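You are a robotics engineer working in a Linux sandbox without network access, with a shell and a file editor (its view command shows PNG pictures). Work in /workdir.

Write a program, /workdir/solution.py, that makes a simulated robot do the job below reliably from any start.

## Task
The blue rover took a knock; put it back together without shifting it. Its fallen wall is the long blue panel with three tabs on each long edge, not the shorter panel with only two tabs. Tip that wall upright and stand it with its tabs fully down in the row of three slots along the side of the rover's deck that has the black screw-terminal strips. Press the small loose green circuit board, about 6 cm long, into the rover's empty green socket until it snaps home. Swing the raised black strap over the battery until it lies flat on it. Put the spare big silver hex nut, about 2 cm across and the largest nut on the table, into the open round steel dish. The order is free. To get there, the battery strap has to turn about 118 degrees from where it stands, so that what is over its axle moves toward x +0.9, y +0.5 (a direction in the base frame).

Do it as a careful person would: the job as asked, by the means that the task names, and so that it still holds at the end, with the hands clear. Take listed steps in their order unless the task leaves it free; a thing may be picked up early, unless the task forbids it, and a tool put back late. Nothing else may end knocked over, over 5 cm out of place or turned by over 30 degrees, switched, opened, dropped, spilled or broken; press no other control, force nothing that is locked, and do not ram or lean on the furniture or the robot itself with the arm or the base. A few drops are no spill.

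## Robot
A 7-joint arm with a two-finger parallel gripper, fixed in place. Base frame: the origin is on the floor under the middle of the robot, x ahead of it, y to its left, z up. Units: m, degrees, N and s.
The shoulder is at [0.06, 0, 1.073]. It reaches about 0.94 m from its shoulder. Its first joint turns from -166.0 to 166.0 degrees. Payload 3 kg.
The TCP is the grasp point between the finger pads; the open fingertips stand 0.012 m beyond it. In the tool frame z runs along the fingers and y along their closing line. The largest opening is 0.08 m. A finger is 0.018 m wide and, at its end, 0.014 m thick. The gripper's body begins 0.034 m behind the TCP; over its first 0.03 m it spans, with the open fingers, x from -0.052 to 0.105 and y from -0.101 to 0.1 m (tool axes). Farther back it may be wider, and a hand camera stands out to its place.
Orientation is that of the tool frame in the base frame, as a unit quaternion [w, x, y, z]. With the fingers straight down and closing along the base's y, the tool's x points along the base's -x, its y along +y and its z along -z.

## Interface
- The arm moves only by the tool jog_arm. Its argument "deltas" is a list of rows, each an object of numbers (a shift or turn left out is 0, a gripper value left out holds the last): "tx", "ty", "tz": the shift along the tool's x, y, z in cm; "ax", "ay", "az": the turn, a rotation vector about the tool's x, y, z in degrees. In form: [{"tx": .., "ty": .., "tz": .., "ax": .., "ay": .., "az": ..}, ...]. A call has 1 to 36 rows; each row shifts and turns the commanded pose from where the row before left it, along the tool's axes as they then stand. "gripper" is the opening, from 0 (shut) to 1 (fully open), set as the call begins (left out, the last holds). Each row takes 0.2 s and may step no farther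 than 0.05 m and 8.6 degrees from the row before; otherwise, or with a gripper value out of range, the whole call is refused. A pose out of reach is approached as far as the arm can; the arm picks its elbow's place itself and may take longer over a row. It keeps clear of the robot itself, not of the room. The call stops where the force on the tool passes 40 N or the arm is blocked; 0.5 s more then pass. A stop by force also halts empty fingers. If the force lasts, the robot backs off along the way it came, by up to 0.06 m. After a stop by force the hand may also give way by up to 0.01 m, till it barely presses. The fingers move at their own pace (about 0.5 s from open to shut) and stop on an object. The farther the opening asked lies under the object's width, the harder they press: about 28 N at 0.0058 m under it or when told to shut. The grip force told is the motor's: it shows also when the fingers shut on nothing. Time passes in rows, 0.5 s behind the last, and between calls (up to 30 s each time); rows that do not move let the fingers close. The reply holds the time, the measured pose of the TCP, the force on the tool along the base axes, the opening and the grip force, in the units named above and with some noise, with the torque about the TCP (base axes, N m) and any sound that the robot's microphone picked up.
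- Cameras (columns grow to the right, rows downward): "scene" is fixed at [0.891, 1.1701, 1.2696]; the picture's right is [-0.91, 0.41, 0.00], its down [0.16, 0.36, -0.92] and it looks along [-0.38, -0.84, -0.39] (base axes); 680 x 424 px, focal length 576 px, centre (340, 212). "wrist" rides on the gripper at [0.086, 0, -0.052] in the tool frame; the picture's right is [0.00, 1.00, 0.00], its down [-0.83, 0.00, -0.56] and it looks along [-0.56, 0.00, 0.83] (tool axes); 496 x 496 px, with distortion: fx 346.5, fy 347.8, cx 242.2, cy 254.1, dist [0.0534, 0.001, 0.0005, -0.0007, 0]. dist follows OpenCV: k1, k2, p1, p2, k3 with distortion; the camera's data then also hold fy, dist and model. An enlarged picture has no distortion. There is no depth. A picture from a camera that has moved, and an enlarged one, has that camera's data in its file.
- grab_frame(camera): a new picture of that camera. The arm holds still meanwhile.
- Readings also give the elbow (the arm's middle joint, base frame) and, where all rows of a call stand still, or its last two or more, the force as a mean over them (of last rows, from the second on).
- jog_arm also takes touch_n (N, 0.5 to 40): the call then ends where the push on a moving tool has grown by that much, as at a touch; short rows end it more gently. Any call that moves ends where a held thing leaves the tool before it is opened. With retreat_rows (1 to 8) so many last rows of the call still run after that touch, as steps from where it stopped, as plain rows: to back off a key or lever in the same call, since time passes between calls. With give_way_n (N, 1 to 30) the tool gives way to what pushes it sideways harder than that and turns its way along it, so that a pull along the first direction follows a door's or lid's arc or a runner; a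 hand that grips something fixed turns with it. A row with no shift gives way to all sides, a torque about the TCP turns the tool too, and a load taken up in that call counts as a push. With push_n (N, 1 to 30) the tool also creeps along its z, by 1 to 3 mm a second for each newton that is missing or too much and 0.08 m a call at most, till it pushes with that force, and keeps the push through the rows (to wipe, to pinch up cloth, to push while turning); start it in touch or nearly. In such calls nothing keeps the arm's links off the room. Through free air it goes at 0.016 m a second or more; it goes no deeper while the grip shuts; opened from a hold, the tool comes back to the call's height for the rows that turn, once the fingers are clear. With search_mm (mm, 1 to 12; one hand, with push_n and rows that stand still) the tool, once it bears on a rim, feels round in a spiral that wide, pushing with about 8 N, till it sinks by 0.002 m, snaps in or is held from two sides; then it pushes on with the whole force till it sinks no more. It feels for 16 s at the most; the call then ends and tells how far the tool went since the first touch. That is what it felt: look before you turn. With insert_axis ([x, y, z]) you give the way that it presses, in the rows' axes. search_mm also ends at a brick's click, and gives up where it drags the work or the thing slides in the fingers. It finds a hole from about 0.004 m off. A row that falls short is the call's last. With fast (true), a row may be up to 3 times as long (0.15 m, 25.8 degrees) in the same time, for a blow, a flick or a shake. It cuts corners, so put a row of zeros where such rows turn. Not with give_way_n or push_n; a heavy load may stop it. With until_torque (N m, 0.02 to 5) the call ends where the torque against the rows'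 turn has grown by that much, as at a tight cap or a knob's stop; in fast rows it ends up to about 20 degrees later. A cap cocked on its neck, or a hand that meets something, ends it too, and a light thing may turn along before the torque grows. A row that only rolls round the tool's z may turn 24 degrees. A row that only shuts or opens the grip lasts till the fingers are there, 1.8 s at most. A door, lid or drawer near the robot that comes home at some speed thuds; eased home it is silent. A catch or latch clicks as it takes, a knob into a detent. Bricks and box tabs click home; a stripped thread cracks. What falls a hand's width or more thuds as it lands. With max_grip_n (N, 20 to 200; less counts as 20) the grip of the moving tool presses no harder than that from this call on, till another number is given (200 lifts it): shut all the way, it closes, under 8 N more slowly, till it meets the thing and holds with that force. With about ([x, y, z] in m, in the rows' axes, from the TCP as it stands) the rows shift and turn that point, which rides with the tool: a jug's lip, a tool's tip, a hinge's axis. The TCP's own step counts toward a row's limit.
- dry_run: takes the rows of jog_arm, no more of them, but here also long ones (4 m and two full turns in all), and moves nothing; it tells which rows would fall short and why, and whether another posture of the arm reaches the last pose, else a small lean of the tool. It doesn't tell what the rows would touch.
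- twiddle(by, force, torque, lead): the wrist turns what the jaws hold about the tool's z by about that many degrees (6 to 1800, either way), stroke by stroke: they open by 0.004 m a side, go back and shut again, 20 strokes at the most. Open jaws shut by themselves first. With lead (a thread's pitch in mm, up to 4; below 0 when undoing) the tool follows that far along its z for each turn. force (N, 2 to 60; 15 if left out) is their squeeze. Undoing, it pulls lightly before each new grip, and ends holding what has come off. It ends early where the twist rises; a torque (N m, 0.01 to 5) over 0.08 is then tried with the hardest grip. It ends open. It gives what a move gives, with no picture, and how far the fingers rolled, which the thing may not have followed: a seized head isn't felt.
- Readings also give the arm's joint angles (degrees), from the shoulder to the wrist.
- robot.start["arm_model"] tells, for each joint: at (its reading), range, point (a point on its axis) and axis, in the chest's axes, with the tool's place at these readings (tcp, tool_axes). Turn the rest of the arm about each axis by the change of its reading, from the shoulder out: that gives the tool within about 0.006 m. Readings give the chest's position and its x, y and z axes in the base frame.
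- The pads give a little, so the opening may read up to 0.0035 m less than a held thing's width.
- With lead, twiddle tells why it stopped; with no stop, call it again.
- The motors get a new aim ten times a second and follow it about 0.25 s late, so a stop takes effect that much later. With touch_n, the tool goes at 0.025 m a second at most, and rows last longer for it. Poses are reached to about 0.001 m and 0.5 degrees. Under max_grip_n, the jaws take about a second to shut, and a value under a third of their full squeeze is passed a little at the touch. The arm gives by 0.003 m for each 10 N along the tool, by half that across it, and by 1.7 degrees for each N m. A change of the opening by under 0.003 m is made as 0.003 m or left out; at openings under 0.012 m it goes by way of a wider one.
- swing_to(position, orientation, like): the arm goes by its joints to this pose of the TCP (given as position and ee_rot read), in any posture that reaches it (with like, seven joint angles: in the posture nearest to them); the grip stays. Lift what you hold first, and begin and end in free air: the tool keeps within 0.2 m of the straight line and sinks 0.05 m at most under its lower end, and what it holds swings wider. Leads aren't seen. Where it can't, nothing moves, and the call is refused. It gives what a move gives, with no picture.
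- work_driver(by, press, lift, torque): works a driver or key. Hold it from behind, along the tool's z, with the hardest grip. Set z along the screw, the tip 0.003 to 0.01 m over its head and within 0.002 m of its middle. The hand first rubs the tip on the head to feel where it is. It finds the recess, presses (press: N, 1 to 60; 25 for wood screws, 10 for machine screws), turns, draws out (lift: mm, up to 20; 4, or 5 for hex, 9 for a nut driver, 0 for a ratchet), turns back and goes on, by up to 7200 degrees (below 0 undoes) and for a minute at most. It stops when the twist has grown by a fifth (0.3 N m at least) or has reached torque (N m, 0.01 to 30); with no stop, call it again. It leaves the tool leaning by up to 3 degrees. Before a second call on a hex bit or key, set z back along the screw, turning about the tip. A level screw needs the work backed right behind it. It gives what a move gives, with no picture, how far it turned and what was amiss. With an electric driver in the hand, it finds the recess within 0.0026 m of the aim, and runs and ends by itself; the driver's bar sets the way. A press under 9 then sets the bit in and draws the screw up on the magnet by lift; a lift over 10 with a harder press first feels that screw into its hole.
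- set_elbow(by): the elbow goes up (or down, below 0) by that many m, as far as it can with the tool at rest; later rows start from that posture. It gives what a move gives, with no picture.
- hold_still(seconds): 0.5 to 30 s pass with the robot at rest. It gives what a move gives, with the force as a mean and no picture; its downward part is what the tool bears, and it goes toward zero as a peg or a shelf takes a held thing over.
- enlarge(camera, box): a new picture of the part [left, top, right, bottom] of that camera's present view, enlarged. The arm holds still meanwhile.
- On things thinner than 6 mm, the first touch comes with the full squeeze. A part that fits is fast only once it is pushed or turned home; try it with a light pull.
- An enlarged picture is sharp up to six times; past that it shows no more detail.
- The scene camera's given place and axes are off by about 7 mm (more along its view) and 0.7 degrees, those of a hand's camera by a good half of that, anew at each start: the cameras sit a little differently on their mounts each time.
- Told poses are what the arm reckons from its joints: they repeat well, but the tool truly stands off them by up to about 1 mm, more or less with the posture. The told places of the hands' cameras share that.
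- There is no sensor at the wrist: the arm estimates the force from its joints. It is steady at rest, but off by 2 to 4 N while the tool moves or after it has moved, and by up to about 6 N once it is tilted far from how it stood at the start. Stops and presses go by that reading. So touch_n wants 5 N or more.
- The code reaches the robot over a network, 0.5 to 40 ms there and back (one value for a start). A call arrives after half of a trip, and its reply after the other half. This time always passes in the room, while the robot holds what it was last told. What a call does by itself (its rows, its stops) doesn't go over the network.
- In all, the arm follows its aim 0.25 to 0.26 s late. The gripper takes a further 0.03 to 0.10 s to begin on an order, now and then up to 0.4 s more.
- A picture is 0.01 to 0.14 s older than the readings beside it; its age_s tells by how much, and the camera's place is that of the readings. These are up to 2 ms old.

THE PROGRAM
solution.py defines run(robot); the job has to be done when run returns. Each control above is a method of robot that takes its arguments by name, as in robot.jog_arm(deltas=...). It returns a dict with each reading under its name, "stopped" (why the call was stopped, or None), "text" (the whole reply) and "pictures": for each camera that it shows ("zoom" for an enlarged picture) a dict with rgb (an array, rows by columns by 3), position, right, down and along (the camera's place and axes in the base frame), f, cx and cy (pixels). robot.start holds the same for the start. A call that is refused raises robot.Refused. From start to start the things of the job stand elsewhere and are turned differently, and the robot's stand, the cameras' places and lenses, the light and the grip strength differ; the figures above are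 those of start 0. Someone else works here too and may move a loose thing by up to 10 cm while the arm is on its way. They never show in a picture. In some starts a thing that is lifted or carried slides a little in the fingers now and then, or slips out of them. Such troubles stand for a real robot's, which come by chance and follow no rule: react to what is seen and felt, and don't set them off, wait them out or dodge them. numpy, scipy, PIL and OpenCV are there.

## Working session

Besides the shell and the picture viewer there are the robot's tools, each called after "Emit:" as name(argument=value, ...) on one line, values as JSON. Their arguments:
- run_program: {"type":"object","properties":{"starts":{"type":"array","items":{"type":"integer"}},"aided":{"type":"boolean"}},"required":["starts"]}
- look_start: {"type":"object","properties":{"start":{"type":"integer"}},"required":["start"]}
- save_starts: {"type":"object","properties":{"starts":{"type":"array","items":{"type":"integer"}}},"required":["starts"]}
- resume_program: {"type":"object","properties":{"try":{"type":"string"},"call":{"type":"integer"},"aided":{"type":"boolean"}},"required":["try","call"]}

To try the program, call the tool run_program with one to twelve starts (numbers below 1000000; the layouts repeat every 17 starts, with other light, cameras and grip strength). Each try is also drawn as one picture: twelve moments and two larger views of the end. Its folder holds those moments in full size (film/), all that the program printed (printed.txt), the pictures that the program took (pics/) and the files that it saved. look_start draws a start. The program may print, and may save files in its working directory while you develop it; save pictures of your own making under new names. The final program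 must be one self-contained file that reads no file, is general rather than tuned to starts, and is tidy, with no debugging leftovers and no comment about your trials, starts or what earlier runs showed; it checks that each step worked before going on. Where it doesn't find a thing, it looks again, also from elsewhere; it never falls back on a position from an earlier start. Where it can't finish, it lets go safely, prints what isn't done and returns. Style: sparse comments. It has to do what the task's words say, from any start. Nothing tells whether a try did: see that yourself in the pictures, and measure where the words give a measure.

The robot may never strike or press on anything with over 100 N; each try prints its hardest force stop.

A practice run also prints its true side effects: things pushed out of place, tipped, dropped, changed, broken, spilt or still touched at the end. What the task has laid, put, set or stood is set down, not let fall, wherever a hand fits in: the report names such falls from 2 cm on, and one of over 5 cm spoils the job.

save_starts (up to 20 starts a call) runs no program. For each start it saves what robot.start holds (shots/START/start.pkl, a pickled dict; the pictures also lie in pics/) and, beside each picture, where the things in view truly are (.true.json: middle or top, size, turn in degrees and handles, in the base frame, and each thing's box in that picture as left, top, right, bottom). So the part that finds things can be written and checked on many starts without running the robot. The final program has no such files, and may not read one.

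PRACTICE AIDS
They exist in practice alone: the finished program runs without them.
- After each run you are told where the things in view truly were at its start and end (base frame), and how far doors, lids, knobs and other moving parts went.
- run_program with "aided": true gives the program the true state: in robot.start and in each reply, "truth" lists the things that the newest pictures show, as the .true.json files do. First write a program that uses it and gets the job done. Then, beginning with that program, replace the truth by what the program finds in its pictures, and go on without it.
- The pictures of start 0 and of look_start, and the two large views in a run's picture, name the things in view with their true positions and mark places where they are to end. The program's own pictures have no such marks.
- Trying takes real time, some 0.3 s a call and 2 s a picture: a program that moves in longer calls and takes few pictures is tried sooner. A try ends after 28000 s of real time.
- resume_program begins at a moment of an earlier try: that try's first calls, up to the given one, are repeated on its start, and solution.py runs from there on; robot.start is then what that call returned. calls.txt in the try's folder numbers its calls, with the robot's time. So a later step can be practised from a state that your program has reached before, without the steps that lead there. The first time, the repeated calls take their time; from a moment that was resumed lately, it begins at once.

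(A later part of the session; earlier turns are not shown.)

```bash
cd /workdir && cat src/a_geom.py src/b_models.py
```

```text
"""Mends the rover: shuts its strap, stows the spare nut, seats the board and stands the wall.

Lengths are in mm and angles in degrees; only the robot's own calls use other units.
"""
from collections import namedtuple
from contextlib import suppress
from itertools import islice

import cv2
import numpy as np
from scipy.ndimage import gaussian_filter1d, map_coordinates
from scipy.optimize import least_squares
from scipy.spatial.transform import Rotation


class Trouble(Exception):
    """A step did not go as it should."""


# ---------------------------------------------------------------- geometry

UP = np.array([0.0, 0.0, 1.0])


class Pose:
    def __init__(self, position=(0, 0, 0), axes=np.eye(3)):
        self.p, self.R = np.array(position, float), np.array(axes, float)

    def __call__(self, points):
        return np.asarray(points, float) @ self.R.T + self.p

    def __matmul__(self, other):
        return Pose(self(other.p), self.R @ other.R)

    def __add__(self, shift):
        return Pose(self.p + shift, self.R)

    def inverse(self):
        return Pose(-self.p @ self.R, self.R.T)

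    def nudged(self, x=0, y=0, z=0, rx=0, ry=0, rz=0):
        """Shifted along and turned about its own axes."""
        return self @ Pose((x, y, z), Rotation.from_rotvec([rx, ry, rz], degrees=True).as_matrix())

    @property
    def yaw(self):
        return bearing(self.R[:, 0])

    @property
    def tilt(self):
        return np.degrees(np.arccos(min(1, abs(self.R[2, 2]))))

    @property
    def twist(self):
        return Rotation.from_matrix(self.R).as_rotvec(degrees=True)


def pointing(position, along, across):
    """Its y lies across, and its z as near to along as that allows."""
    x = np.cross(across, along)
    x /= np.linalg.norm(x)
    return Pose(position, np.c_[x, across, np.cross(x, across)])


def level(position, yaw):
    return Pose(position).nudged(rz=yaw)


def bearing(vector):
    return np.degrees(np.arctan2(vector[1], vector[0]))


def wrap(angle):
    return (angle + 180) % 360 - 180


def apart(a, b):
    return np.linalg.norm(np.subtract(a, b)[..., :2], axis=-1)


def cross2(a, b):
    return a[..., 0] * b[..., 1] - a[..., 1] * b[..., 0]


def box(x0, x1, y0, y1):
    return np.array([(x0, y0), (x1, y0), (x1, y1), (x0, y1)], float)


def polygon(radius, sides):
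    angles = 2 * np.pi * (np.arange(sides) + 0.5) / sides
    return radius * np.c_[np.cos(angles), np.sin(angles)]


def lattice(*ticks):
    return np.stack(np.meshgrid(*ticks), -1).reshape(-1, len(ticks))


# ---------------------------------------------------------------- shapes of the parts

# An edge is a row of (point, direction, kind); what its kind names lies to the left of its direction.
BLUE, GREEN, LIGHT, DARK, LINE, ANY = range(6)


def segment(start, end, kind, step):
    start, end = np.array(start, float), np.array(end, float)
    length = np.linalg.norm(end - start)
    count = max(1, round(length / step))
    points = start + np.outer((np.arange(count) + 0.5) / count, end - start)
    return np.c_[points, np.tile((end - start) / length, (count, 1)), np.full(count, kind)]


def outline(corners, height, kind, step):
    ring = np.c_[corners, np.full(len(corners), height)]
    return np.vstack([segment(a, b, kind, step) for a, b in zip(ring, np.roll(ring, -1, 0))])


class Prism:
    """A flat part: its outline runs anticlockwise in xy, and z goes from -half to half."""

    def __init__(self, corners, half, kind, step, face=np.zeros((0, 7))):
        self.corners, self.half, self.face = np.array(corners, float), half, face
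        self.points = np.vstack([np.c_[self.corners, np.full(len(corners), z)] for z in (-half, half)])
        self.edges = np.vstack([outline(self.corners, z, kind, step) for z in (-half, half)]
                               + [segment((*c, -half), (*c, half), kind, step) for c in self.corners])

    def blocks(self, eye, through):
        rays = through - eye
        slab = np.sort((np.array([-self.half, self.half]) - eye[2]) / (rays[:, 2:] + 1e-9)).clip(0)
        sides, offsets = np.roll(self.corners, -1, 0) - self.corners, self.corners - eye[:2]
        det = cross2(rays[:, None], sides) + 1e-9
        depth, along = cross2(offsets, sides) / det, cross2(offsets, rays[:, None]) / det
        crossed = (along >= 0) & (along < 1) & (depth > slab[:, :1])
        return (crossed.sum(1) % 2 == 1) | (crossed & (depth < slab[:, 1:])).any(1)

    def __call__(self, eye):
        """The silhouette from the eye, with the marks on the upper face if that shows."""
        edges = self.edges.copy()
        side = np.cross(edges[:, 3:6], edges[:, :3] - eye)
        side *= 0.05 / (np.linalg.norm(side, axis=1, keepdims=True) + 1e-9)
        left, right = self.blocks(eye, edges[:, :3] + side), self.blocks(eye, edges[:, :3] - side)
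        edges[right, 3:6] *= -1
        return np.vstack([edges[left != right], self.face[:len(self.face) * int(eye[2] > self.half)]])


# Rover axes: origin on the deck in the middle slot, x into the deck, y along the row of slots.
BENCH_HEIGHT, DECK_HEIGHT, SHEET = 740.0, 85.0, 12.7
DECK_MIDDLE, DECK_SIZE = np.array([128.5, -8.5, 0.0]), (283, 291)
DECK_CORNERS = lattice((-16, 273), (-157, 140), (-15, 0))
SLOTS = np.vstack([segment(start, end, BLUE, 1)
                   for y0, y1 in ((-87.8, -52.6), (-19.8, 19.5), (53.1, 86.4))
                   for start, end in (((5, y0, 0), (-6, y0, 0)), ((-6.8, y0, 0), (-6.8, y1, 0)),
                                      ((-6, y1, 0), (5, y1, 0)))])
DECK_MARKS = np.vstack([
    outline([(8, -127.6), (242.5, -128.3), (243.2, 109.8), (7.2, 111.7)], 0, LINE, 4),
    outline(box(102.15, 143.2, -51.3, 28.1), 27.4, LIGHT, 2),
    segment((165.9, 10, 22.7), (165.9, 70, 22.7), LIGHT, 1.5),
    segment((192.2, 70, 22.7), (192.2, 10, 22.7), LIGHT, 1.5),
])
SEAT = Pose((179.1, 45.4, 23.7)).nudged(rz=-90)
STRAP_AXLE = np.array([97.0, -63.0, 28.0])


def rover_edges(eye):
    slots = SLOTS.copy()
    wall_shows = (np.cross(slots[:, 3:6], UP) * (eye - slots[:, :3])).sum(1) > 0
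    slots[wall_shows, 6] = LIGHT
    return np.vstack([slots, DECK_MARKS])


# Wall axes: x along it, y from the tabs that go into the slots toward its top.
WALL = Prism([
    (-125, -23.3), (-92.5, -23.3), (-92.5, -36.2), (-60.5, -36.2), (-60.5, -23.3), (-25.7, -23.3),
    (-25.7, -36.2), (12, -36.2), (12, -23.3), (46.3, -23.3), (46.3, -36.2), (80, -36.2), (80, -23.3),
    (121.5, -23.3), (121.5, -9.7), (119, -9.7), (119, 14), (130.2, 14), (130.2, 25), (92.8, 25),
    (92.8, 36.5), (62.5, 36.5), (62.5, 25), (24.8, 25), (24.8, 36.5), (-11.8, 36.5), (-11.8, 25),
    (-50.3, 25), (-50.3, 36.5), (-80.3, 36.5), (-80.3, 25), (-117.7, 25), (-117.7, 13.5), (-131, 13.5),
    (-131, -9.5), (-125, -9.5)], SHEET / 2, BLUE, 2)
WALL_FOOT, MIDDLE_TABS = 36.2, ((6.5, 26.5, 36.6), (-6.9, -24.8, 37.7))
WALL_HOME = Pose((-0.1, -6.8, 23.3), [(0, 0, -1), (-1, 0, 0), (0, 1, 0)])


def wall_top_edges(eye):
    edges = WALL(eye)
    return edges[edges[:, 1] > 20]


# Board axes: x toward its USB socket. The marks are its chip, its shield and that socket.
BOARD = Prism(box(-26.3, 26.3, -10.3, 10.3), 0.8, GREEN, 0.5, np.vstack([
    segment((-18.8, 4.5, 1.5), (-12.9, 4.5, 1.5), GREEN, 0.5),
    segment((-12.9, -4.5, 1.5), (-18.8, -4.5, 1.5), GREEN, 0.5),
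    outline(box(-9.4, 0.4, -4.7, 4.5)[::-1], 3.1, GREEN, 1),
    segment((20.9, 3.8, 3.4), (25.5, 3.8, 3.4), GREEN, 0.5),
    segment((25.5, -4.3, 3.4), (20.9, -4.3, 3.4), GREEN, 0.5),
    segment((20.9, -4, 3.4), (20.9, 1, 3.4), GREEN, 0.5),
]))

BOARD_WIDTH, SHIELD, SHIELD_WIDTH = 20.6, np.array([-4.5, 0.0, 0.8]), 9.4

NUT_FLATS, NUT_HEIGHT, NUT_BORE = 16.9, 8.0, 4.3
NUT = Prism(polygon(NUT_FLATS / 3 ** 0.5, 6), NUT_HEIGHT / 2 - 0.7, ANY, 1,
            outline(polygon(NUT_BORE, 20), NUT_HEIGHT / 2, ANY, 1))

DISH_RADIUS, DISH_HEIGHT, DISH_FLOOR = 44.5, 23.0, 7.0
DISH_RINGS = np.vstack([outline(polygon(DISH_RADIUS, 90), DISH_HEIGHT, ANY, 3), outline(polygon(30.5, 30), DISH_FLOOR, ANY, 6)])


def dish_edges(eye):
    return DISH_RINGS
```

```bash
cd /workdir && cat src/c_vision.py
```

```text
# ---------------------------------------------------------------- pictures

EDGE_CONTRAST = np.array([0.12, 0.1, 0.12, 0.05, 0.12, 0.05])


def told_place(picture):
    axes = np.array([picture['right'], picture['down'], picture['along']]).T
    return Pose(1000 * np.array(picture['position']), Rotation.from_matrix(axes).as_matrix())


class View:
    def __init__(self, picture, camera, gap=None):
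        self.camera, self.gap = camera, gap
        self.focal = np.array([picture['f'], picture.get('fy', picture['f'])])
        self.centre = np.array([picture['cx'], picture['cy']]) - 0.5
        self.dist = picture.get('dist', [0] * 5)
        self.size = np.array(picture['rgb'].shape[1::-1])
        self.rgb = np.float32(picture['rgb'])

    def project(self, points, camera=None):
        q = (camera or self.camera).inverse()(points)
        x, y = (q[:, :2] / q[:, 2:].clip(1)).T
        k1, k2, p1, p2, k3 = self.dist
        rr = x * x + y * y
        gain = 1 + rr * (k1 + rr * (k2 + rr * k3))
        bent = np.c_[x * gain + 2 * p1 * x * y + p2 * (rr + 2 * x * x),
                     y * gain + 2 * p2 * x * y + p1 * (rr + 2 * y * y)]
        return bent * self.focal + self.centre

    def shows(self, points):
        """Which points lie in the picture and clear of the fingers."""
        pixels, (x, y, z) = self.project(points), self.camera.inverse()(points).T
        inside = (z > 10) & (pixels > 3).all(1) & (pixels < self.size - 4).all(1)
        if self.gap is not None:
            inside &= (y < 0.265 * z) | (abs(x) < z * (self.gap - 4) / 210)
        return inside

    def sample(self, pixels, blur=0):
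        rgb = cv2.GaussianBlur(self.rgb, (0, 0), blur) if blur > 0.5 else self.rgb
        return cv2.remap(rgb, np.float32(pixels), None, cv2.INTER_LINEAR, borderMode=cv2.BORDER_REPLICATE)

    def pixels_per_mm(self, points):
        return self.focal[0] / self.camera.inverse()(points)[..., 2].clip(10)

    def cast(self, pixels, plane):
        """Where the pixels of an enlarged picture meet the plane, in its axes."""
        eye = plane.inverse() @ self.camera
        rays = np.c_[(pixels - self.centre) / self.focal, np.ones(len(pixels))] @ eye.R.T
        return eye.p - rays * eye.p[2] / rays[:, 2:]

    def plan(self, middle, half, cell):
        """The picture laid onto the level plane through middle: (points, colours, what is in view)."""
        ticks = np.arange(-half, half + cell / 2, cell)
        points, shape = lattice(ticks, ticks, [0]) + middle, (len(ticks), len(ticks))
        blur = 0.4 * cell * self.pixels_per_mm(middle)
        rgb = self.sample(self.project(points).reshape(*shape, 2), blur)
        return points.reshape(*shape, 3), rgb, self.shows(points).reshape(shape)

    def match(self, shape, pose, reach):
        """Seeks each edge of the shape in the picture, up to reach to either side of where it should be."""
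        edges = shape(pose.inverse()(self.camera.p))
        edges = edges[self.shows(pose(edges[:, :3]))]
        if not len(edges):
            return np.zeros((0, 9))
        points, kind, rows = edges[:, :3], edges[:, 6].astype(int), np.arange(len(edges))
        pixels, scale = self.project(pose(points)), self.pixels_per_mm(pose(points))
        tangent = self.project(pose(points + 0.1 * edges[:, 3:6])) - pixels
        tangent /= np.linalg.norm(tangent, axis=1, keepdims=True) + 1e-9
        left = tangent[:, ::-1] * [1, -1]
        span = int(np.clip(reach * np.median(scale), 3, 70))
        steps = np.arange(-span - 8, span + 9)
        across = pixels[:, None] + steps[:, None] * left[:, None]
        profile = np.mean([self.sample(across + k * tangent[:, None]) for k in range(-2, 3)], 0)
        r, g, b = np.moveaxis(profile + [0, 10, 10], 2, 0)
        slope = 3.5 * gaussian_filter1d(np.dstack([-r / b, -r / g, np.log(g + 10)]), 1.2, axis=1, order=1)
        stroke = np.clip(0.7 * np.median(scale), 1, 4)
        ridge = -3 * stroke ** 2 * gaussian_filter1d(r, stroke, order=2) / b.mean(1, keepdims=True)
        answer = np.dstack([slope, -slope[..., 2], ridge, abs(slope[..., 2])])[rows, :, kind] / EDGE_CONTRAST[kind, None]
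        best = (answer * np.exp(-(steps / span) ** 2) * (abs(steps) <= span)).argmax(1)
        found = answer[rows, best] > 1
        # Colour ratios tell which edge it is; the plain gradient tells where it lies without bias.
        sharp = np.linalg.norm(gaussian_filter1d(profile, 1, axis=1, order=1), axis=2)
        sharp = np.where(kind[:, None] == LINE, ridge, sharp)
        for _ in range(3):
            best += np.argmax([sharp[rows, best + k] for k in (-1, 0, 1)], 0) - 1
        before, at, after = (sharp[rows, best + k] for k in (-1, 0, 1))
        offset = steps[best] + (0.5 * (before - after) / np.minimum(before - 2 * at + after, -1e-6)).clip(-1, 1)
        return np.c_[points, pixels + offset[:, None] * left, left, scale, found]


def misses(view, marks, pose, camera=None):
    return ((view.project(pose(marks[:, :3]), camera) - marks[:, 3:5]) * marks[:, 5:7]).sum(1)


def fit(views, shape, pose, slack, reaches, mount_slack=(0,) * 6):
    """Moves the shape onto its edges in the views, each way by about its slack.

    Returns its pose and the correction to the camera's mount, which is also applied to the views."""
    slack, mount = np.r_[slack, mount_slack], Pose()
    basis = np.eye(12)[slack > 0]
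    for reach in reaches:
        marks = [view.match(shape, pose, reach) for view in views]
        found, scale = np.vstack(marks)[:, 8], np.vstack(marks)[:, 7]

        def errors(x):
            return np.concatenate([misses(v, m, pose.nudged(*x[:6]), v.camera.nudged(*x[6:]))
                                   for v, m in zip(views, marks)])

        start, noise = errors(np.zeros(12)), np.maximum(0.8, 0.3 * reach * scale)
        jacobian = np.stack([(errors(0.01 * b) - start) / 0.01 for b in basis], 1)
        step = np.zeros(len(basis))
        for spread in (4, 2, 1.5, 1, 1, 1):
            weight = found / noise ** 2 / (1 + ((start + jacobian @ step) / (spread * noise)) ** 2) ** 2
            step = -np.linalg.solve(jacobian.T * weight @ jacobian + np.diag((basis @ slack) ** -2.0),
                                    jacobian.T * weight @ start)
        step = step @ basis
        pose, mount = pose.nudged(*step[:6]), mount.nudged(*step[6:])
        for view in views:
            view.camera = view.camera.nudged(*step[6:])
    return pose, mount


def agreement(views, shape, pose, within=0.6):
    """The share of the shape's edges in view that the pictures bear out."""
    hits = []
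    for view in views:
        marks = view.match(shape, pose, 2 * within)
        hits += list((abs(misses(view, marks, pose)) < np.maximum(1, within * marks[:, 7])) * marks[:, 8])
    return np.mean(hits) if len(hits) > 25 else 0.0


def sliding(pose, shift, turn):
    """The slack of a thing that rests on a level top."""
    upright = abs(pose.R[2]).round()
    return np.r_[shift * (1 - upright), turn * upright]


def best_fit(views, shape, guesses, reaches, within, slack=None):
    poses = [fit(views, shape, guess, slack or sliding(guess, reaches[0], 5), reaches)[0] for guess in guesses]
    return max(((agreement(views, shape, pose, within), pose) for pose in poses),
               key=lambda pair: pair[0], default=(0.0, None))


def hull_in(view, points):
    pixels = view.project(points).clip(-5000, 5000)
    return pixels[cv2.convexHull(np.float32(pixels), returnPoints=False)[:, 0]]


def fit_to_colour(views, points, kind, guesses, floor, other):
    """Poses over the floor, the best first, in which the points span all of the colour and no more.

    What shows of that colour within the other points belongs to another thing."""
    gaps, rims = [], []
    for view in views:
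        mask = np.uint8(tint(view.rgb, kind) > 0.5)
        gaps.append((cv2.distanceTransform(1 - mask, cv2.DIST_L2, 5) - 1.5).clip(0))
        cv2.fillConvexPoly(mask, np.int32(hull_in(view, other)), 0)
        mask = cv2.morphologyEx(mask, cv2.MORPH_OPEN, np.ones((5, 5)))
        rim = np.argwhere(cv2.morphologyEx(mask, cv2.MORPH_GRADIENT, np.ones((2, 2))))[:, ::-1]
        rim = rim[apart(rim, view.centre) < 210]
        rims.append(rim[::len(rim) // 60 + 1])

    def errors(step, guess):
        placed = guess.nudged(*step)(points)
        parts = [3 * (floor - placed[:, 2]).clip(0)]
        for view, gap, rim in zip(views, gaps, rims):
            hull = hull_in(view, placed)
            sides = np.roll(hull, -1, 0) - hull
            parts.append((cross2(rim[:, None] - hull, sides) / (apart(sides, 0) + 1e-9)).max(1).clip(0))
            parts.append(np.where(view.shows(placed), map_coordinates(gap, view.project(placed).T[::-1], order=1), 4))
        return np.concatenate(parts)

    def refined(pose):
        for tolerance in (20, 2):
            result = least_squares(errors, np.zeros(6), loss='cauchy', f_scale=tolerance, max_nfev=20, args=(pose,))
            pose = pose.nudged(*result.x)
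        return result.cost, pose

    for _ in range(3):
        poses = [pose for _, pose in sorted(map(refined, guesses), key=lambda pair: pair[0])]
        guesses = flips(poses[0]) + flips(poses[1])
    return poses


def peaks(score, count, radius, least):
    score = score.copy()
    for _ in range(count):
        row, column = np.unravel_index(score.argmax(), score.shape)
        if score[row, column] < least:
            return
        yield row, column
        cv2.circle(score, (int(column), int(row)), int(radius), -1, -1)


def tint(rgb, kind):
    r, g, b = np.moveaxis(np.log(rgb + 20), -1, 0)
    return ((b - r - 0.15) / 0.4 if kind == BLUE else (g - np.maximum(r, b) - 0.05) / 0.12).clip(0, 1)


def find_patches(view, middle, half, kind, size, least, count=3):
    """Level poses of oblong patches of a colour, the likeliest first."""
    cell, border = max(size) / 40, max(6, min(size) / 6)
    points, rgb, shown = view.plan(middle, half, cell)
    colour = tint(rgb, kind) * shown
    ticks = np.arange(-34, 35) * cell
    yaws, scores = np.arange(0, 180, 4), []
    for yaw in yaws:
        local = level((0, 0, 0), -yaw)(lattice(ticks, ticks, [0]))[:, :2]
        outside = (abs(local) - np.divide(size, 2)).max(1).reshape(len(ticks), -1)
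        inner, rim = (0.5 - outside / cell).clip(0, 1), (outside > cell) & (outside < cell + border)
        scores.append(cv2.filter2D(colour, -1, inner / inner.sum() - rim / rim.sum(), borderType=cv2.BORDER_CONSTANT))
    scores = np.array(scores)
    return [level(points[at], yaws[scores[:, at[0], at[1]].argmax()])
            for at in peaks(scores.max(0), count, 28, least)]


def find_rings(view, middle, half, radii, least, count):
    """Middles of round things with edges at these radii, the likeliest first."""
    cell = max(radii) / 12 if max(radii) < 20 else max(radii) / 30
    points, rgb, shown = view.plan(middle, half, cell)
    dx, dy = (cv2.Sobel(np.log(rgb[..., 1] + 20), cv2.CV_32F, *order, scale=0.25) for order in ((1, 0), (0, 1)))
    power = (dx * dx + dy * dy + 0.06 ** 2) / (shown + 1e-9)
    ticks = np.arange(-int(max(radii) / cell) - 3, int(max(radii) / cell) + 4)
    x, y = np.meshgrid(ticks, ticks)
    ring = sum(np.exp(-(np.hypot(x, y) - radius / cell) ** 2) for radius in radii)
    angle = 2 * np.arctan2(y, x)
    score = (cv2.filter2D(np.float32((dx * dx - dy * dy) / power), -1, ring * np.cos(angle) / ring.sum())
             + cv2.filter2D(np.float32(2 * dx * dy / power), -1, ring * np.sin(angle) / ring.sum()))
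    return [points[at] for at in peaks(score, count, max(radii) / cell, least)]


def features(view):
    grey = cv2.cvtColor(np.uint8(255 * (view.rgb / 255) ** 0.6), cv2.COLOR_RGB2GRAY)
    spots, keys = cv2.SIFT_create(contrastThreshold=0.02).detectAndCompute(grey, None)
    if len(spots) < 2:
        return np.zeros((0, 2)), np.zeros((0, 128), np.float32)
    return cv2.KeyPoint_convert(spots) - 0.25, keys


class Print:
    """The markings of a flat face, learnt from one picture so that it can be found among clutter."""

    def __init__(self, view, pose, height, half_size):
        pixels, keys = features(view)
        points = view.cast(pixels, pose.nudged(z=height)) + height * UP
        inside = (abs(points[:, :2]) < half_size).all(1)
        self.points, self.keys = points[inside], keys[inside]

    def pairs(self, view):
        pixels, keys = features(view)
        matches = [pair[0] for pair in cv2.BFMatcher().knnMatch(self.keys, keys, k=2)
                   if pair and pair[0].distance < 0.8 * pair[1].distance]
        points, pixels = self.points[[m.queryIdx for m in matches]], pixels[[m.trainIdx for m in matches]]
        if len(matches) >= 10:
            mapping, good = cv2.estimateAffine2D(np.float32(points[:, :2]), pixels, ransacReprojThreshold=7)
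            if good.sum() >= 10 and np.linalg.det(mapping[:, :2]) < -3:
                return view, points[good[:, 0] > 0], pixels[good[:, 0] > 0]
        return None

    def find(self, views, height):
        """The face's pose, if it shows in the views; it lies roughly level at about that height."""
        found = [pairs for pairs in map(self.pairs, views) if pairs]
        if not found:
            return None
        view, points, pixels = found[0]
        seen = view.cast(pixels, Pose(height * UP))
        turn = ((seen - seen.mean(0))[:, :2] @ [1, 1j] * ((points - points.mean(0))[:, :2] @ [1, -1j])).sum()
        start = level(seen.mean(0) + height * UP, np.angle(turn, deg=True)).nudged(*-points.mean(0))

        def errors(x):
            return np.concatenate([(view.project(start.nudged(*x)(points)) - pixels).ravel()
                                   for view, points, pixels in found] + [x[3:5] / 10])

        return start.nudged(*least_squares(errors, np.zeros(6), loss='soft_l1').x)


class Part:
    """A loose thing: its shape, and how to guess at its poses in a picture of a level top."""

    def __init__(self, name, shape, guess, radius, reaches, within, least):
        self.name, self.shape, self.guess, self.radius = name, shape, guess, radius
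        self.reaches, self.within, self.least = reaches, within, least
        self.pose = self.view = self.width = self.yard = None
        self.misses = 0

    def confirm(self, views, guesses, slack=None):
        """Takes on the pose that fits best, if it fits well."""
        score, pose = best_fit(views, self.shape, guesses, self.reaches, self.within, slack)
        if score >= self.least:
            self.pose, self.view = pose, views[0]
        return score >= self.least


def flips(pose):
    return [pose.nudged(rz=yaw).nudged(rx=roll) for yaw in (0, 180) for roll in (0, 180)]


def guess_wall(view, middle, half):
    return [flips(patch.nudged(z=SHEET / 2 - 8)) for patch in find_patches(view, middle + UP * 8, half, BLUE, (255, 62), 0.4, 2)]


def guess_board(view, middle, half):
    return [[patch.nudged(rz=yaw) for yaw in (0, 180)]
            for patch in find_patches(view, middle + UP * BOARD.half, half, GREEN, (52, 21), 0.25, 3)]


def guess_nut(view, middle, half):
    return [[level(point - 2 * UP, yaw) for yaw in range(0, 60, 10)]
            for point in find_rings(view, middle + 6 * UP, half, (9, NUT_BORE), 0.12, 4)]


def guess_dish(view, middle, half):
    return [[Pose(point - DISH_HEIGHT * UP)]
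            for point in find_rings(view, middle + DISH_HEIGHT * UP, half, (DISH_RADIUS,), 0.15, 3)]
```

```bash
cd /workdir && cat src/d_arm.py
```

```text
# ---------------------------------------------------------------- the arm

SHOULDER = np.array([60.0, 0.0, 1073.0])
FINGERTIP, WRIST, FULL_GAP, CAMERA_LEAN = 12.4, -210.0, 80.0, 34.2
CRUISE = BENCH_HEIGHT + DECK_HEIGHT + 150
HAND_POINTS = np.vstack([lattice((-34, 0, 34), np.linspace(-101, 101, 9), (-34, -65, -100)),
                         lattice((-52, 52, 80, 105), (-22, 22), (-34, -70))])


def hand(position, yaw, lean=0.0):
    """Fingers down and the camera looking toward yaw; lean tips the camera toward straight down."""
    return level(position, yaw).nudged(ry=180 + lean)


def azimuth(position):
    return bearing(position - SHOULDER)


def hand_angles(pose):
    """Yaw and lean, the yaw counted within the range of the last joint."""
    middle = azimuth(pose.p) + 46
    return np.array([middle + wrap(bearing(pose.R[:, 1]) - 90 - middle),
                     np.degrees(np.arctan2(pose.R[2, 0], -pose.R[2, 2]))])


def rows_through(start, way, step, turn):
    rows = []
    for goal in way:
        change = start.inverse() @ goal
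        count = int(max(np.linalg.norm(change.p) / step, np.linalg.norm(change.twist) / turn)) + 1
        spin = change.twist / count
        for i in range(count):
            shift = change.p @ Pose().nudged(0, 0, 0, *spin * i).R / count / 10
            rows.append(dict(zip(('tx', 'ty', 'tz', 'ax', 'ay', 'az'), map(float, (*shift, *spin)))))
        start = goal
    return rows


def route(start, goal, height, laden=True):
    """Up to that height, across, and down to the goal; an empty hand makes wide turns upright."""
    first, last = (pose + UP * max(0, height - pose.p[2]) for pose in (start, goal))
    angles, change = hand_angles(first), hand_angles(last) - hand_angles(first)
    if apart(first.p, last.p) < 3 and abs(change).max() < 8:
        return [goal]
    stops = np.linspace(0, 1, 3 + int(abs(change[0]) // 45))[1:-1]
    keep = (1, laden or abs(change[0]) < 60)
    return [first, *(hand(first.p + t * (last.p - first.p), *(angles + t * change) * keep) for t in stops), last, goal]


class Arm:
    def __init__(self, robot):
        self.robot, self.lens, self.sounds = robot, robot.start['pictures']['wrist'], ''
        self.read(robot.start)
        self.aim, self.hub = self.pose, None
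        self.mount = self.pose.inverse() @ told_place(self.lens)

    def read(self, reply):
        w, x, y, z = reply['ee_rot']
        self.pose = Pose(1000 * np.array(reply['position']), Rotation.from_quat([x, y, z, w]).as_matrix())
        self.gap, self.stopped, self.rested = 1000 * reply['width'], reply['stopped'], False
        self.joints = reply['joint angles']
        self.sounds += str(reply.get('heard') or '')

    def rest(self):
        if not self.rested:
            self.read(self.robot.hold_still(seconds=0.5))
            self.rested = True

    def jog(self, way, step, turn=7, **options):
        rows = rows_through(self.aim, way, step, turn)
        for i in range(0, len(rows), 36):
            self.read(self.robot.jog_arm(deltas=rows[i:i + 36], **options))
            if self.stopped:
                break
        astray = self.stopped or np.linalg.norm(self.pose.p - way[-1].p) > 1.2
        self.aim = self.pose if astray else way[-1]

    def move(self, *way, step=40, **options):
        self.jog(way, step, **options)
        if self.stopped or np.linalg.norm(self.pose.p - way[-1].p) > 20:
            raise Trouble(f'a move ended early ({self.stopped})')

    def travel(self, goal, **options):
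        self.move(*route(self.aim, goal, CRUISE, laden=False), **options)
        if goal.p[2] > CRUISE and abs(self.joints[2]) > 35:
            self.unwind()

    def unwind(self):
        """The elbow drifts sideways as the hand turns to and fro; this brings it back over the arm."""
        aim, heading = self.aim, azimuth(self.aim.p)
        like = [heading, 10, 0, self.joints[3], 0, self.joints[5], heading - hand_angles(aim)[0]]
        orientation = np.roll(Rotation.from_matrix(aim.R).as_quat(), 1)
        with suppress(self.robot.Refused):
            self.read(self.robot.swing_to(position=(aim.p / 1000).tolist(), orientation=orientation.tolist(),
                                          like=[float(angle) for angle in like]))
        if self.stopped:
            self.aim = self.pose
            raise Trouble(f'a swing ended early ({self.stopped})')

    def reaches(self, goal, *onward):
        # A lamp hangs over the side of the bench, so the wrist rises high only near the hub of the work.
        wrist = goal((0, 0, WRIST))
        if self.hub is not None and wrist[2] + WRIST > CRUISE + 15 and apart(wrist, self.hub) > 420:
            return False
        rows = rows_through(self.aim, route(self.aim, goal, CRUISE, laden=False) + list(onward), 2000, 90)
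        return 'would fall short: row' not in self.robot.dry_run(deltas=rows)['text']

    def settle(self, goal, within=0.3, lever=40):
        """Closes in on the goal till points up to lever along the tool's x are within that of their places."""
        probes = np.array([(lever, 0, lever / 2), (-lever, 0, lever / 2)])
        self.move(goal, step=10)
        for _ in range(6):
            self.rest()
            if apart(self.pose(probes), goal(probes)).max() < within and abs(self.pose.p - goal.p)[2] < 0.7:
                break
            self.aim = self.pose
            self.move(goal.nudged(rz=1) + 2 * UP, goal)

    def feel_to(self, goal, beyond=0, short=3, down=-UP):
        """Creeps to the goal, or that far beyond it, till it touches; false if it is stopped too far short."""
        for force in (5, 7, 9):
            self.jog([goal + beyond * down], 1.4, touch_n=force)
            if 'left the tool' in str(self.stopped):
                raise Trouble('the load slipped out of the fingers')
            if (goal.p - self.pose.p) @ down < short:
                return True
        return False

    def press(self, force):
        self.read(self.robot.jog_arm(deltas=[{}] * 5, push_n=force))
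        # The command stays sunk by as much as the arm gives.
        self.aim = self.pose + UP * -0.3 * force

    def rub(self, x, y, force):
        """Slides by that much along the tool's x and y while it pushes along its z."""
        self.read(self.robot.jog_arm(deltas=[{'tx': x / 20, 'ty': y / 20}] * 2, push_n=force))
        self.aim = self.pose + UP * -0.3 * force

    def grip(self, gap):
        self.read(self.robot.jog_arm(deltas=[{}], gripper=gap / FULL_GAP))

    def looking_at(self, target, distance, yaw, lean=CAMERA_LEAN):
        tool = hand((0, 0, 0), yaw, lean)
        return tool + (target - (tool @ self.mount)([0, 0, distance]))

    def look_around(self, target, ways):
        """Pictures of the target from those of the (yaw, lean, distance) that the arm reaches."""
        views = []
        for yaw, lean, distance in ways:
            pose = self.looking_at(target, distance, yaw, lean)
            if self.reaches(pose):
                self.travel(pose, gripper=1.0)
                views.append(self.look())
        return views

    def load_pattern(self):
        """The fine markings on the strip that runs from between the fingers toward the camera."""
        view = self.look()
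        xs, ys = np.arange(0, 80, 0.25), np.arange(-4.5, 4.6, 0.25)
        red = view.sample(view.project(self.pose(lattice(xs, ys, [0]))).reshape(len(ys), len(xs), 2))[..., 0]
        fine, coarse = (cv2.GaussianBlur(np.log(red + 10), (0, 0), blur) for blur in (1, 4))
        return np.tanh(10 * (fine - coarse))

    def look(self, target=None, radius=0):
        """A picture from the wrist, enlarged to that radius about the target if one is given."""
        self.rest()
        camera = self.pose @ self.mount
        whole = View(self.lens, camera)
        half = np.inf if target is None else max(42, radius * whole.pixels_per_mm(target))
        if half > 220:
            return View(self.robot.grab_frame(camera='wrist')['pictures']['wrist'], camera, self.gap)
        middle = whole.project([target])[0].clip(half, whole.size - half)
        corners = [int(c) for c in (*middle - half, *middle + half)]
        return View(self.robot.enlarge(camera='wrist', box=corners)['pictures']['zoom'], camera, self.gap)
```

```bash
cd /workdir && cat src/e_job.py | head -420
```

```text
# ---------------------------------------------------------------- the job

TRIES, HAND_ROOM = 8, 132
SPIRAL = np.array([(0.14 * angle * np.cos(angle), 0.14 * angle * np.sin(angle)) for angle in 3.5 * np.arange(40) ** 0.5])

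Grasp = namedtuple('Grasp', 'tool width gap onward', defaults=[()])


class Job:
    def __init__(self, robot):
        self.arm, self.rover, self.bench = Arm(robot), None, BENCH_HEIGHT
        self.wall = Part('wall', WALL, guess_wall, 150, (12, 8, 4, 2, 1), 0.8, 0.7)
        self.board = Part('board', BOARD, guess_board, 38, (4, 2.5, 1.5, 0.7), 0.35, 0.6)
        self.nut = Part('nut', NUT, guess_nut, 20, (2.5, 1.5, 1, 0.6), 0.4, 0.75)
        self.dish = Part('dish', dish_edges, guess_dish, 60, (4, 3, 2, 1), 1.2, 0.5)
        self.load = self.held = self.put_down = None
        self.board_print = self.wall_home = None
        self.strap_pressed = self.board_snapped = self.board_pressed = False

    def see_to(self, is_done, step):
        """Repeats the step till it is seen to be done; returns what is amiss if it never is."""
        amiss = 'it did not hold'
        for attempt in range(TRIES + 1):
            try:
                if is_done():
                    return None
                if attempt < TRIES:
                    step()
            except (Trouble, self.arm.robot.Refused) as trouble:
                amiss = str(trouble)
                self.recover()
        return amiss

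    def recover(self):
        """Sets down what is still in the fingers and lifts the hand clear."""
        arm = self.arm
        with suppress(Trouble, arm.robot.Refused):
            if self.put_down:
                arm.grip(0)
            if self.put_down and arm.gap > 1:
                far = apart(arm.aim.p, self.put_down.p) > 20
                arm.move(*route(arm.aim, self.put_down + 25 * UP, self.rover.p[2] + 90 if far else 0), step=15)
                arm.feel_to(self.put_down, 6, 20)
        with suppress(Trouble, arm.robot.Refused):
            self.let_go()

    # ---- finding things

    def look_down(self, spot, height, lean=CAMERA_LEAN):
        """Puts the camera straight over the spot, or as near to that as the arm reaches."""
        now = hand_angles(self.arm.aim)[0]
        for lean in (lean, 50):
            for yaw in sorted(azimuth(spot) + np.array([-90, 90, 135, 170]), key=lambda y: abs(y - now)):
                pose = self.arm.looking_at(spot, height, yaw, lean)
                if self.arm.reaches(pose):
                    self.arm.travel(pose, gripper=1.0)
                    return True
        return False

    def spots_about(self, middle, spacing, height):
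        """Places ahead of the robot and in its reach, to the left of middle first."""
        around = [level((*middle[:2], height), azimuth(middle) + angle)((spacing, 0, 0)) for angle in (110, 70, -110, -70, 0)]
        return [spot for spot in around if 380 < apart(spot, SHOULDER) < 850]

    def find_rover(self):
        arm, height = self.arm, BENCH_HEIGHT + DECK_HEIGHT
        picture = arm.robot.grab_frame(camera='scene')['pictures']['scene']
        ahead = np.array([600, 0, height])
        patches = find_patches(View(picture, told_place(picture)), ahead, 700, BLUE, DECK_SIZE, 0.1)
        spots = [patch.p for patch in patches if 300 < apart(patch.p, SHOULDER) < 850]
        spots += [ahead] + self.spots_about(ahead, 330, height)
        arm.move(arm.aim + 0.4 * (spots[0] - arm.aim.p) * [1, 1, 0])
        for spot in spots:
            for _ in range(2):
                if not self.look_down(spot, 380):
                    break
                view = arm.look()
                patches = find_patches(view, spot, 280, BLUE, DECK_SIZE, 0.15, 1)
                if not patches:
                    break
                guesses = [patches[0].nudged(rz=yaw).nudged(*-DECK_MIDDLE) for yaw in range(0, 360, 90)]
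                score, rover = best_fit([view], rover_edges, guesses, (14, 10, 6, 4, 2, 1), 1, (20, 20, 8, 0, 0, 5))
                if score > 0.7 and apart(rover(DECK_MIDDLE), spot) < 100:
                    return self.calibrate(rover, view)
                spot = patches[0].p
        raise Trouble('the rover was not found')

    def calibrate(self, rover, view):
        """Views of the deck from all sides give both the rover's pose and the camera's true mount."""
        arm, middle = self.arm, rover(DECK_MIDDLE)
        ways = np.array([(-80, 0, 270), (0, 0, 270), (90, 34, 260), (120, 0, 270), (170, 34, 340)])
        views = [view] + arm.look_around(middle, ways + (azimuth(middle), 0, 0))
        rover, correction = fit(views, rover_edges, rover, (20, 20, 8, 0, 0, 5),
                                (24, 18, 14, 11, 8, 6, 4, 3, 2, 1.5, 1), (4, 4, 8, 0.6, 0.6, 0.6))
        if agreement(views, rover_edges, rover, 1) < 0.7:
            raise Trouble('the views of the rover disagree')
        arm.mount, arm.hub = arm.mount @ correction, middle
        self.rover, self.bench = rover, rover.p[2] - DECK_HEIGHT

    def measure_rover(self, over, *targets):
        """The rover as it shows from the posture of work, in which the arm's own errors cancel."""
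        arm = self.arm
        poses = (hand(self.rover(over), self.rover.yaw + yaw) for yaw in (-90, 90))
        pose = next(filter(arm.reaches, poses), None)
        if pose is None:
            raise Trouble('the rover is out of reach')
        arm.travel(pose, gripper=1.0)
        views = [arm.look()] + [arm.look(self.rover(target), 50) for target in targets]
        score, rover = best_fit(views, rover_edges, [self.rover], (5, 3, 2, 1, 0.7), 0.6, (3, 3, 1, 0, 0, 0.5))
        if score < 0.6:
            self.find_rover()
            raise Trouble('the rover was not where it had been')
        return rover

    def seek(self, part, spot, half):
        """Looks for the part on the bench about the spot, from where the camera is."""
        for guesses in part.guess(self.arm.look(), np.array([*spot[:2], self.bench]), half):
            if self.off_deck(guesses[0].p) > 0 and part.confirm([self.arm.look(guesses[0].p, part.radius)], guesses):
                return True
        return False

    def locate(self, part):
        known = [other.pose.p for other in (part, self.dish, self.nut) if other.pose]
        for spot in known[:2] + self.spots_about(self.rover(DECK_MIDDLE), 350, self.bench):
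            spot = np.array([*spot[:2], self.bench])
            if self.look_down(spot, 390) and self.seek(part, spot, 280):
                return
        raise Trouble(f'the {part.name} was not found')

    def check_place(self, part):
        if not part.confirm([self.arm.look(part.pose.p, part.radius)], [part.pose]):
            raise Trouble(f'the {part.name} has left its place')

    def off_deck(self, points):
        return (abs(self.rover.inverse()(points) - DECK_MIDDLE)[..., :2] - np.divide(DECK_SIZE, 2)).max(-1)

    def way_out(self, points, distance):
        """The shortest shift that brings the points that far off the deck."""
        shifts = (length * sign * axis for length in range(0, 700, 5) for sign in (1, -1) for axis in self.rover.R.T[:2])
        return next(shift for shift in shifts if (self.off_deck(points + shift) > distance).all())

    # ---- handling things

    def floor(self, points):
        """How high the bench, the rover or the dish may reach under each point."""
        fittings = np.where(self.rover.inverse()(points)[:, 0] > 12, 32, 8)
        heights = np.where(self.off_deck(points) < 28, DECK_HEIGHT + fittings, 3)
        if self.dish.pose:
            heights = np.maximum(heights, (apart(points, self.dish.pose.p) < DISH_RADIUS + 20) * (DISH_HEIGHT + 5))
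        return self.bench + heights

    def clear(self, tool):
        body = tool(HAND_POINTS)
        return (body[:, 2] > self.floor(body)).all()

    def approach(self, part, grasps, distance):
        """Stops that far short of a workable grasp, another one after each miss; returns it in the part's axes."""
        arm = self.arm
        workable = (g for g in grasps if all(map(self.clear, [g.tool, *g.onward[-1:]]))
                    and arm.reaches(g.tool.nudged(z=-distance), g.tool, *g.onward))
        workable = list(islice(workable, part.misses + 1))
        if not workable:
            raise Trouble(f'there is no way to the {part.name}')
        tool, part.width, gap, _ = workable[part.misses % len(workable)]
        arm.travel(tool.nudged(z=-distance), gripper=gap / FULL_GAP)
        return part.pose.inverse() @ tool

    def take(self, part, grasp, beyond=0):
        """Shuts the fingers on the part, the grasp given in its axes."""
        arm, tool = self.arm, part.pose @ grasp
        part.misses += 1
        if not arm.feel_to(tool, beyond, down=tool.R[:, 2]):
            raise Trouble(f'something is in the way at the {part.name}')
        arm.grip(0)
        held = arm.pose.inverse() @ part.pose
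        self.load, self.held, self.put_down = part, held + (0, grasp.inverse().p[1] - held.p[1], 0), arm.pose
        part.pose = arm.pose @ self.held
        self.check_hold()
        part.misses = 0

    def check_hold(self):
        if not -3.5 < self.arm.gap - self.load.width < 2.5:
            raise Trouble(f'the {self.load.name} is not in the fingers')

    def carry(self, *way):
        self.arm.move(*way, step=14)
        self.load.pose = self.arm.pose @ self.held
        self.check_hold()

    def let_go(self, rise=40):
        if self.load:
            self.load.pose = self.arm.pose @ self.held
        self.load = self.put_down = None
        self.arm.grip(min(self.arm.gap + 7, FULL_GAP))
        self.arm.move(self.arm.aim + UP * np.clip(CRUISE - self.arm.aim.p[2], 0, rise), step=10)

    # ---- the strap

    def strap_is_flat(self):
        if not (self.strap_pressed and self.look_down(self.rover(STRAP_AXLE + (25, 0, 0)), 230)):
            return False
        view = self.arm.look()
        green = [tint(view.sample(view.project(self.rover(STRAP_AXLE + lattice(range(12, 44, 3), ys, [3])))[None]),
                      GREEN).mean() for ys in (range(-6, 7, 3), range(-45, -25, 3))]
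        return green[0] < 0.3 * green[1]

    def shut_strap(self):
        arm = self.arm
        for yaw in (0, 180):
            way = [hand(self.rover(STRAP_AXLE + (x, 0, z + FINGERTIP)), self.rover.yaw + yaw)
                   for x, z in ((-50, 90), (-48, 34), (5, 34), (25, 28), (30, 12), (30, 3))]
            if arm.reaches(*way):
                break
        arm.travel(way[0], gripper=0.0)
        arm.move(way[1], step=10, touch_n=12)
        arm.move(*way[2:5], step=5, touch_n=12)
        if not arm.feel_to(way[5], 5):
            raise Trouble('the strap does not go down')
        arm.press(8)
        self.strap_pressed = True
        arm.move(way[5] + 70 * UP, step=15)

    # ---- the nut

    def nut_is_in_dish(self):
        self.locate(self.dish)
        floor = self.dish.pose.p + DISH_FLOOR * UP
        view = self.arm.look(floor, 40)
        return any(apart(guesses[0].p, floor) < 32 and self.nut.confirm([view], guesses)
                   for guesses in guess_nut(view, floor, 35))

    def stow_nut(self):
        arm, nut, dish = self.arm, self.nut, self.dish
        self.locate(nut)
        spot = np.array([*nut.pose.p[:2], self.bench + 0.7])
        tools = [hand(spot, nut.pose.yaw + turn, lean).nudged(z=-FINGERTIP - 0.15 * abs(lean))
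                 for lean in (0, -15) for turn in range(30, 360, 60)]

        def awkwardness(tool):
            crowding = max(0, DISH_RADIUS + 12 - apart(tool([(0, 24, 0), (0, -24, 0)]), dish.pose.p).min())
            return 20 * crowding + abs(hand_angles(tool) - (azimuth(spot) + 20, 0)) @ (1, 20)

        grasp = self.approach(nut, [Grasp(tool, NUT_FLATS, 28) for tool in sorted(tools, key=awkwardness)], 45)
        self.check_place(nut)
        self.take(nut, grasp)
        spot = dish.pose.p + UP * (DISH_FLOOR + 1)
        yaws = hand_angles(arm.aim)[0], azimuth(spot)
        drops = (hand(spot, yaw, lean).nudged(z=-FINGERTIP) for yaw, lean in zip(yaws, (0, -15)))
        drop = next((drop for drop in drops if arm.reaches(drop + 12 * (drop.p - SHOULDER) / 800)), None)
        if drop is None:
            raise Trouble('the dish is out of reach')
        self.carry(*route(arm.aim, drop + 30 * UP, drop.p[2] + 30))
        drop = dish.pose.inverse() @ drop
        self.check_place(dish)
        if not arm.feel_to(dish.pose @ drop, 5, 4):
            raise Trouble('something is in the way in the dish')
        self.let_go()

    # ---- the board

    def trace_board(self):
        """Finds the board by its print near where it was last; false if it does not show there."""
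        arm, board, eye = self.arm, self.board, self.rover.p[2] + 255
        height = self.rover(SEAT.p)[2] if self.off_deck(board.pose.p) < 20 else self.bench
        # Glare may hide the print from one side.
        spot, leans = np.array([*board.pose.p[:2], height]), (CAMERA_LEAN, 10, 52)
        for lean in leans:
            self.look_down(spot, eye - height, lean)
            for shift in sorted(lattice((-60, 0, 60), (-60, 0, 60), [0]), key=np.linalg.norm):
                pose = self.board_print.find([arm.look(spot + shift, 50)], height)
                if pose and self.bench - 15 < pose.p[2] < self.rover.p[2] + 55:
                    views = [arm.look(pose.p, 40) for lean in leans if self.look_down(pose.p, eye - pose.p[2], lean)]
                    board.pose = self.board_print.find(views, pose.p[2]) or pose
                    return True
        return False

    def find_board(self):
        """Its print tells which face is up; on the bench its outline tells its place more closely."""
        board = self.board
        if self.board_print and self.trace_board():
            if board.pose.p[2] < self.bench + 4:
                spot = np.array([*board.pose.p[:2], self.bench + BOARD.half])
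                board.confirm([self.arm.look(spot, board.radius)], [level(spot, board.pose.yaw)])
            return
        self.locate(board)
        if not self.board_print:
            self.board_print = Print(board.view, board.pose, 1.2, (25, 9.5))
            board.yard = board.pose + self.way_out([board.pose.p], HAND_ROOM + 15)
        elif not self.board_print.find([board.view], self.bench):
            board.pose = board.pose.nudged(rx=180)

    def board_is_on(self, seat):
        off = seat.inverse() @ self.board.pose
        return np.linalg.norm(off.p[:2]) < 2.3 and off.tilt < 8 and abs(off.R[0, 1]) < 0.1

    def board_grasps(self):
        """Across it on the bench; elsewhere by its shield, which takes no room beside it."""
        pose = self.board.pose
        if pose.p[2] < self.bench + 4:
            spot = (*pose.p[:2], self.bench + FINGERTIP)
            return [Grasp(hand(spot, pose.yaw + turn), BOARD_WIDTH, 31) for turn in (0, 180)]
        return [Grasp(pose @ hand(SHIELD + FINGERTIP * UP, turn), SHIELD_WIDTH, 16) for turn in (90, -90, 0, 180)]

    def drag_board(self):
        """Slides it out from beside the deck under the shut fingertips."""
        arm, board = self.arm, self.board
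        yaw = bearing(-self.way_out([board.pose.p], HAND_ROOM))
        tools = [hand(board.pose((x, 0, 0)) + 3 * UP, yaw, lean).nudged(x=0.3 * lean, z=0.15 * lean - FINGERTIP)
                 for x in (0, 20, -20) for lean in (0, -20)]
        tool = board.pose @ self.approach(board, [Grasp(tool, 0, 0) for tool in tools], 40)
        if not arm.feel_to(tool, 6, 6):
            board.misses += 1
            raise Trouble('something is in the way at the board')
        shift = (board.yard.p - board.pose.p) * [1, 1, 0]
        arm.press(8)
        arm.move(hand(arm.pose.p + shift, yaw) + (arm.aim.p - arm.pose.p), step=4, push_n=8)
        board.pose += shift
        arm.move(arm.aim + 40 * UP, step=10)

    def flip_board(self):
        """Takes it by one end, swings the other through under the fingers and lays it over on that."""
        arm, board = self.arm, self.board
        spot, foot = level((*board.pose.p[:2], self.bench), board.pose.yaw), level(board.yard.p, self.rover.yaw + 180)
        arc = [foot.nudged(ry=angle) @ hand((0, 0, 43), 0, 80 - 1.7 * angle).nudged(z=-FINGERTIP)
               for angle in range(6, 80, 8)]

        def way(tool):
            return [*route(tool, foot @ hand((0, 0, 70), 0), foot.p[2] + 70), arc[0] + 20 * UP]

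        tools = [spot.nudged(rz=turn) @ hand((-19, 0, 0), 0, -20).nudged(z=-FINGERTIP - 3) for turn in (0, 180)]
        self.take(board, self.approach(board, [Grasp(tool, BOARD_WIDTH, 31, way(tool) + arc) for tool in tools], 45))
        self.put_down = None
        self.carry(*way(arm.aim))
        arm.move(*arc, step=4)
        self.let_go()

    def lay_board(self, seat):
        arm, board = self.arm, self.board
        grasp = self.approach(board, self.board_grasps(), 55)
        if board.width == BOARD_WIDTH:
            self.check_place(board)
        elif arm.feel_to(board.pose @ grasp.nudged(z=-8), down=-board.pose.R[:, 2]):
            arm.settle(board.pose @ grasp.nudged(z=-8), 0.5, 0)
        self.take(board, grasp, 3.5)
        place = seat @ self.held.inverse()
        place = hand(place.p, hand_angles(place)[0])
        # Wires arch over one end of the socket.
        height = place.p[2] + (30 if apart(arm.pose.p, place.p) > 12 else 4)
        self.carry(*route(arm.aim + 4 * UP, place + 6 * UP + 3 * seat.R[:, 0], height))
        arm.settle(place + 6 * UP, 0.35, 25)
        self.check_hold()
        arm.feel_to(place, 3)
        self.let_go(25)
        if not (self.trace_board() and self.board_is_on(seat)):
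            raise Trouble('the board lies beside its seat')

    def seat_board(self):
        arm, board = self.arm, self.board
        arm.sounds = ''
        seat = self.measure_rover(SEAT.p + 65 * UP, SEAT.p) @ SEAT
        thumb = hand(seat.p + UP * (FINGERTIP + 2.5), hand_angles(arm.aim)[0])
        self.find_board()
        upturned = board.pose.R[2, 2] < 0
        if board.pose.p[2] < self.bench + 30 and self.off_deck(board.pose.p) < HAND_ROOM:
            if upturned or not any(self.clear(g.tool) and arm.reaches(g.tool) for g in self.board_grasps()):
                return self.drag_board()
        if upturned:
            return self.flip_board()
        if self.board_pressed or not self.board_is_on(seat):
            self.board_pressed = False
            self.lay_board(seat)
        arm.travel(thumb + 20 * UP, gripper=0.0)
        arm.settle(thumb + 6 * UP, 0.5, 0)
        self.board_pressed = arm.feel_to(thumb, 4)
        for force in (10, 14, 18, 22, 26, 30):
            if self.board_pressed and 'snap' not in arm.sounds:
                arm.press(force)
        self.board_snapped = 'snap' in arm.sounds
        arm.move(thumb + 50 * UP, step=10)

    # ---- the wall

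    def wall_laid(self, pose):
        """The wall let down onto the bench from this pose: on its tabs if they point downward, else flat."""
        spot = level((*pose.p[:2], self.bench), pose.yaw)
        if pose.R[2, 1] > 0.6:
            return spot.nudged(z=WALL_FOOT, rx=90)
        return spot.nudged(z=SHEET / 2, rx=0 if pose.R[2, 2] > 0 else 180)

    def wall_is_at(self, pose, within):
        return abs(self.wall.pose(WALL.points) - pose(WALL.points)).max() < within

    def trace_wall(self):
        """Finds the wall near where it was last, however it stands or leans; false if it does not show there."""
        pose, ways = self.wall.pose, np.array([(-60, 34, 360), (0, 0, 340), (70, 0, 340), (150, 0, 340)])
        for _ in range(2):
            spot = np.array([*pose.p[:2], self.bench + 60])
            views = self.arm.look_around(spot, ways + (azimuth(spot), 0, 0))
            if len(views) < 2:
                break
            guesses = [level(spot, pose.yaw).nudged(*shift, rz=turn).nudged(rx=roll)
                       for shift in lattice((-50, 50), (-50, 50), [0]) for turn in (0, 60, -60) for roll in (0, 90)]
            guesses = fit_to_colour(views, WALL.points, BLUE, guesses, self.bench, self.rover(DECK_CORNERS))
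            score, pose = best_fit(views, WALL, guesses[:6], (10, 7, 4, 2, 1), 0.8, (8, 8, 8, 3, 3, 3))
            # Edges that lie against the deck's own blue do not show.
            if score > (0.42 if self.off_deck(pose.p) < 20 else 0.6):
                self.wall.pose = pose
                if self.wall_is_at(self.wall_laid(pose), 3):
                    self.wall.pose = self.wall_laid(pose)
                return True
        return False

    def find_wall(self):
        wall = self.wall
        if wall.pose:
            spot = np.array([*wall.pose.p[:2], self.bench])
            if self.look_down(spot, 390) and self.seek(wall, spot, 280) or self.trace_wall():
                return
        self.locate(wall)
        if not wall.yard:
```

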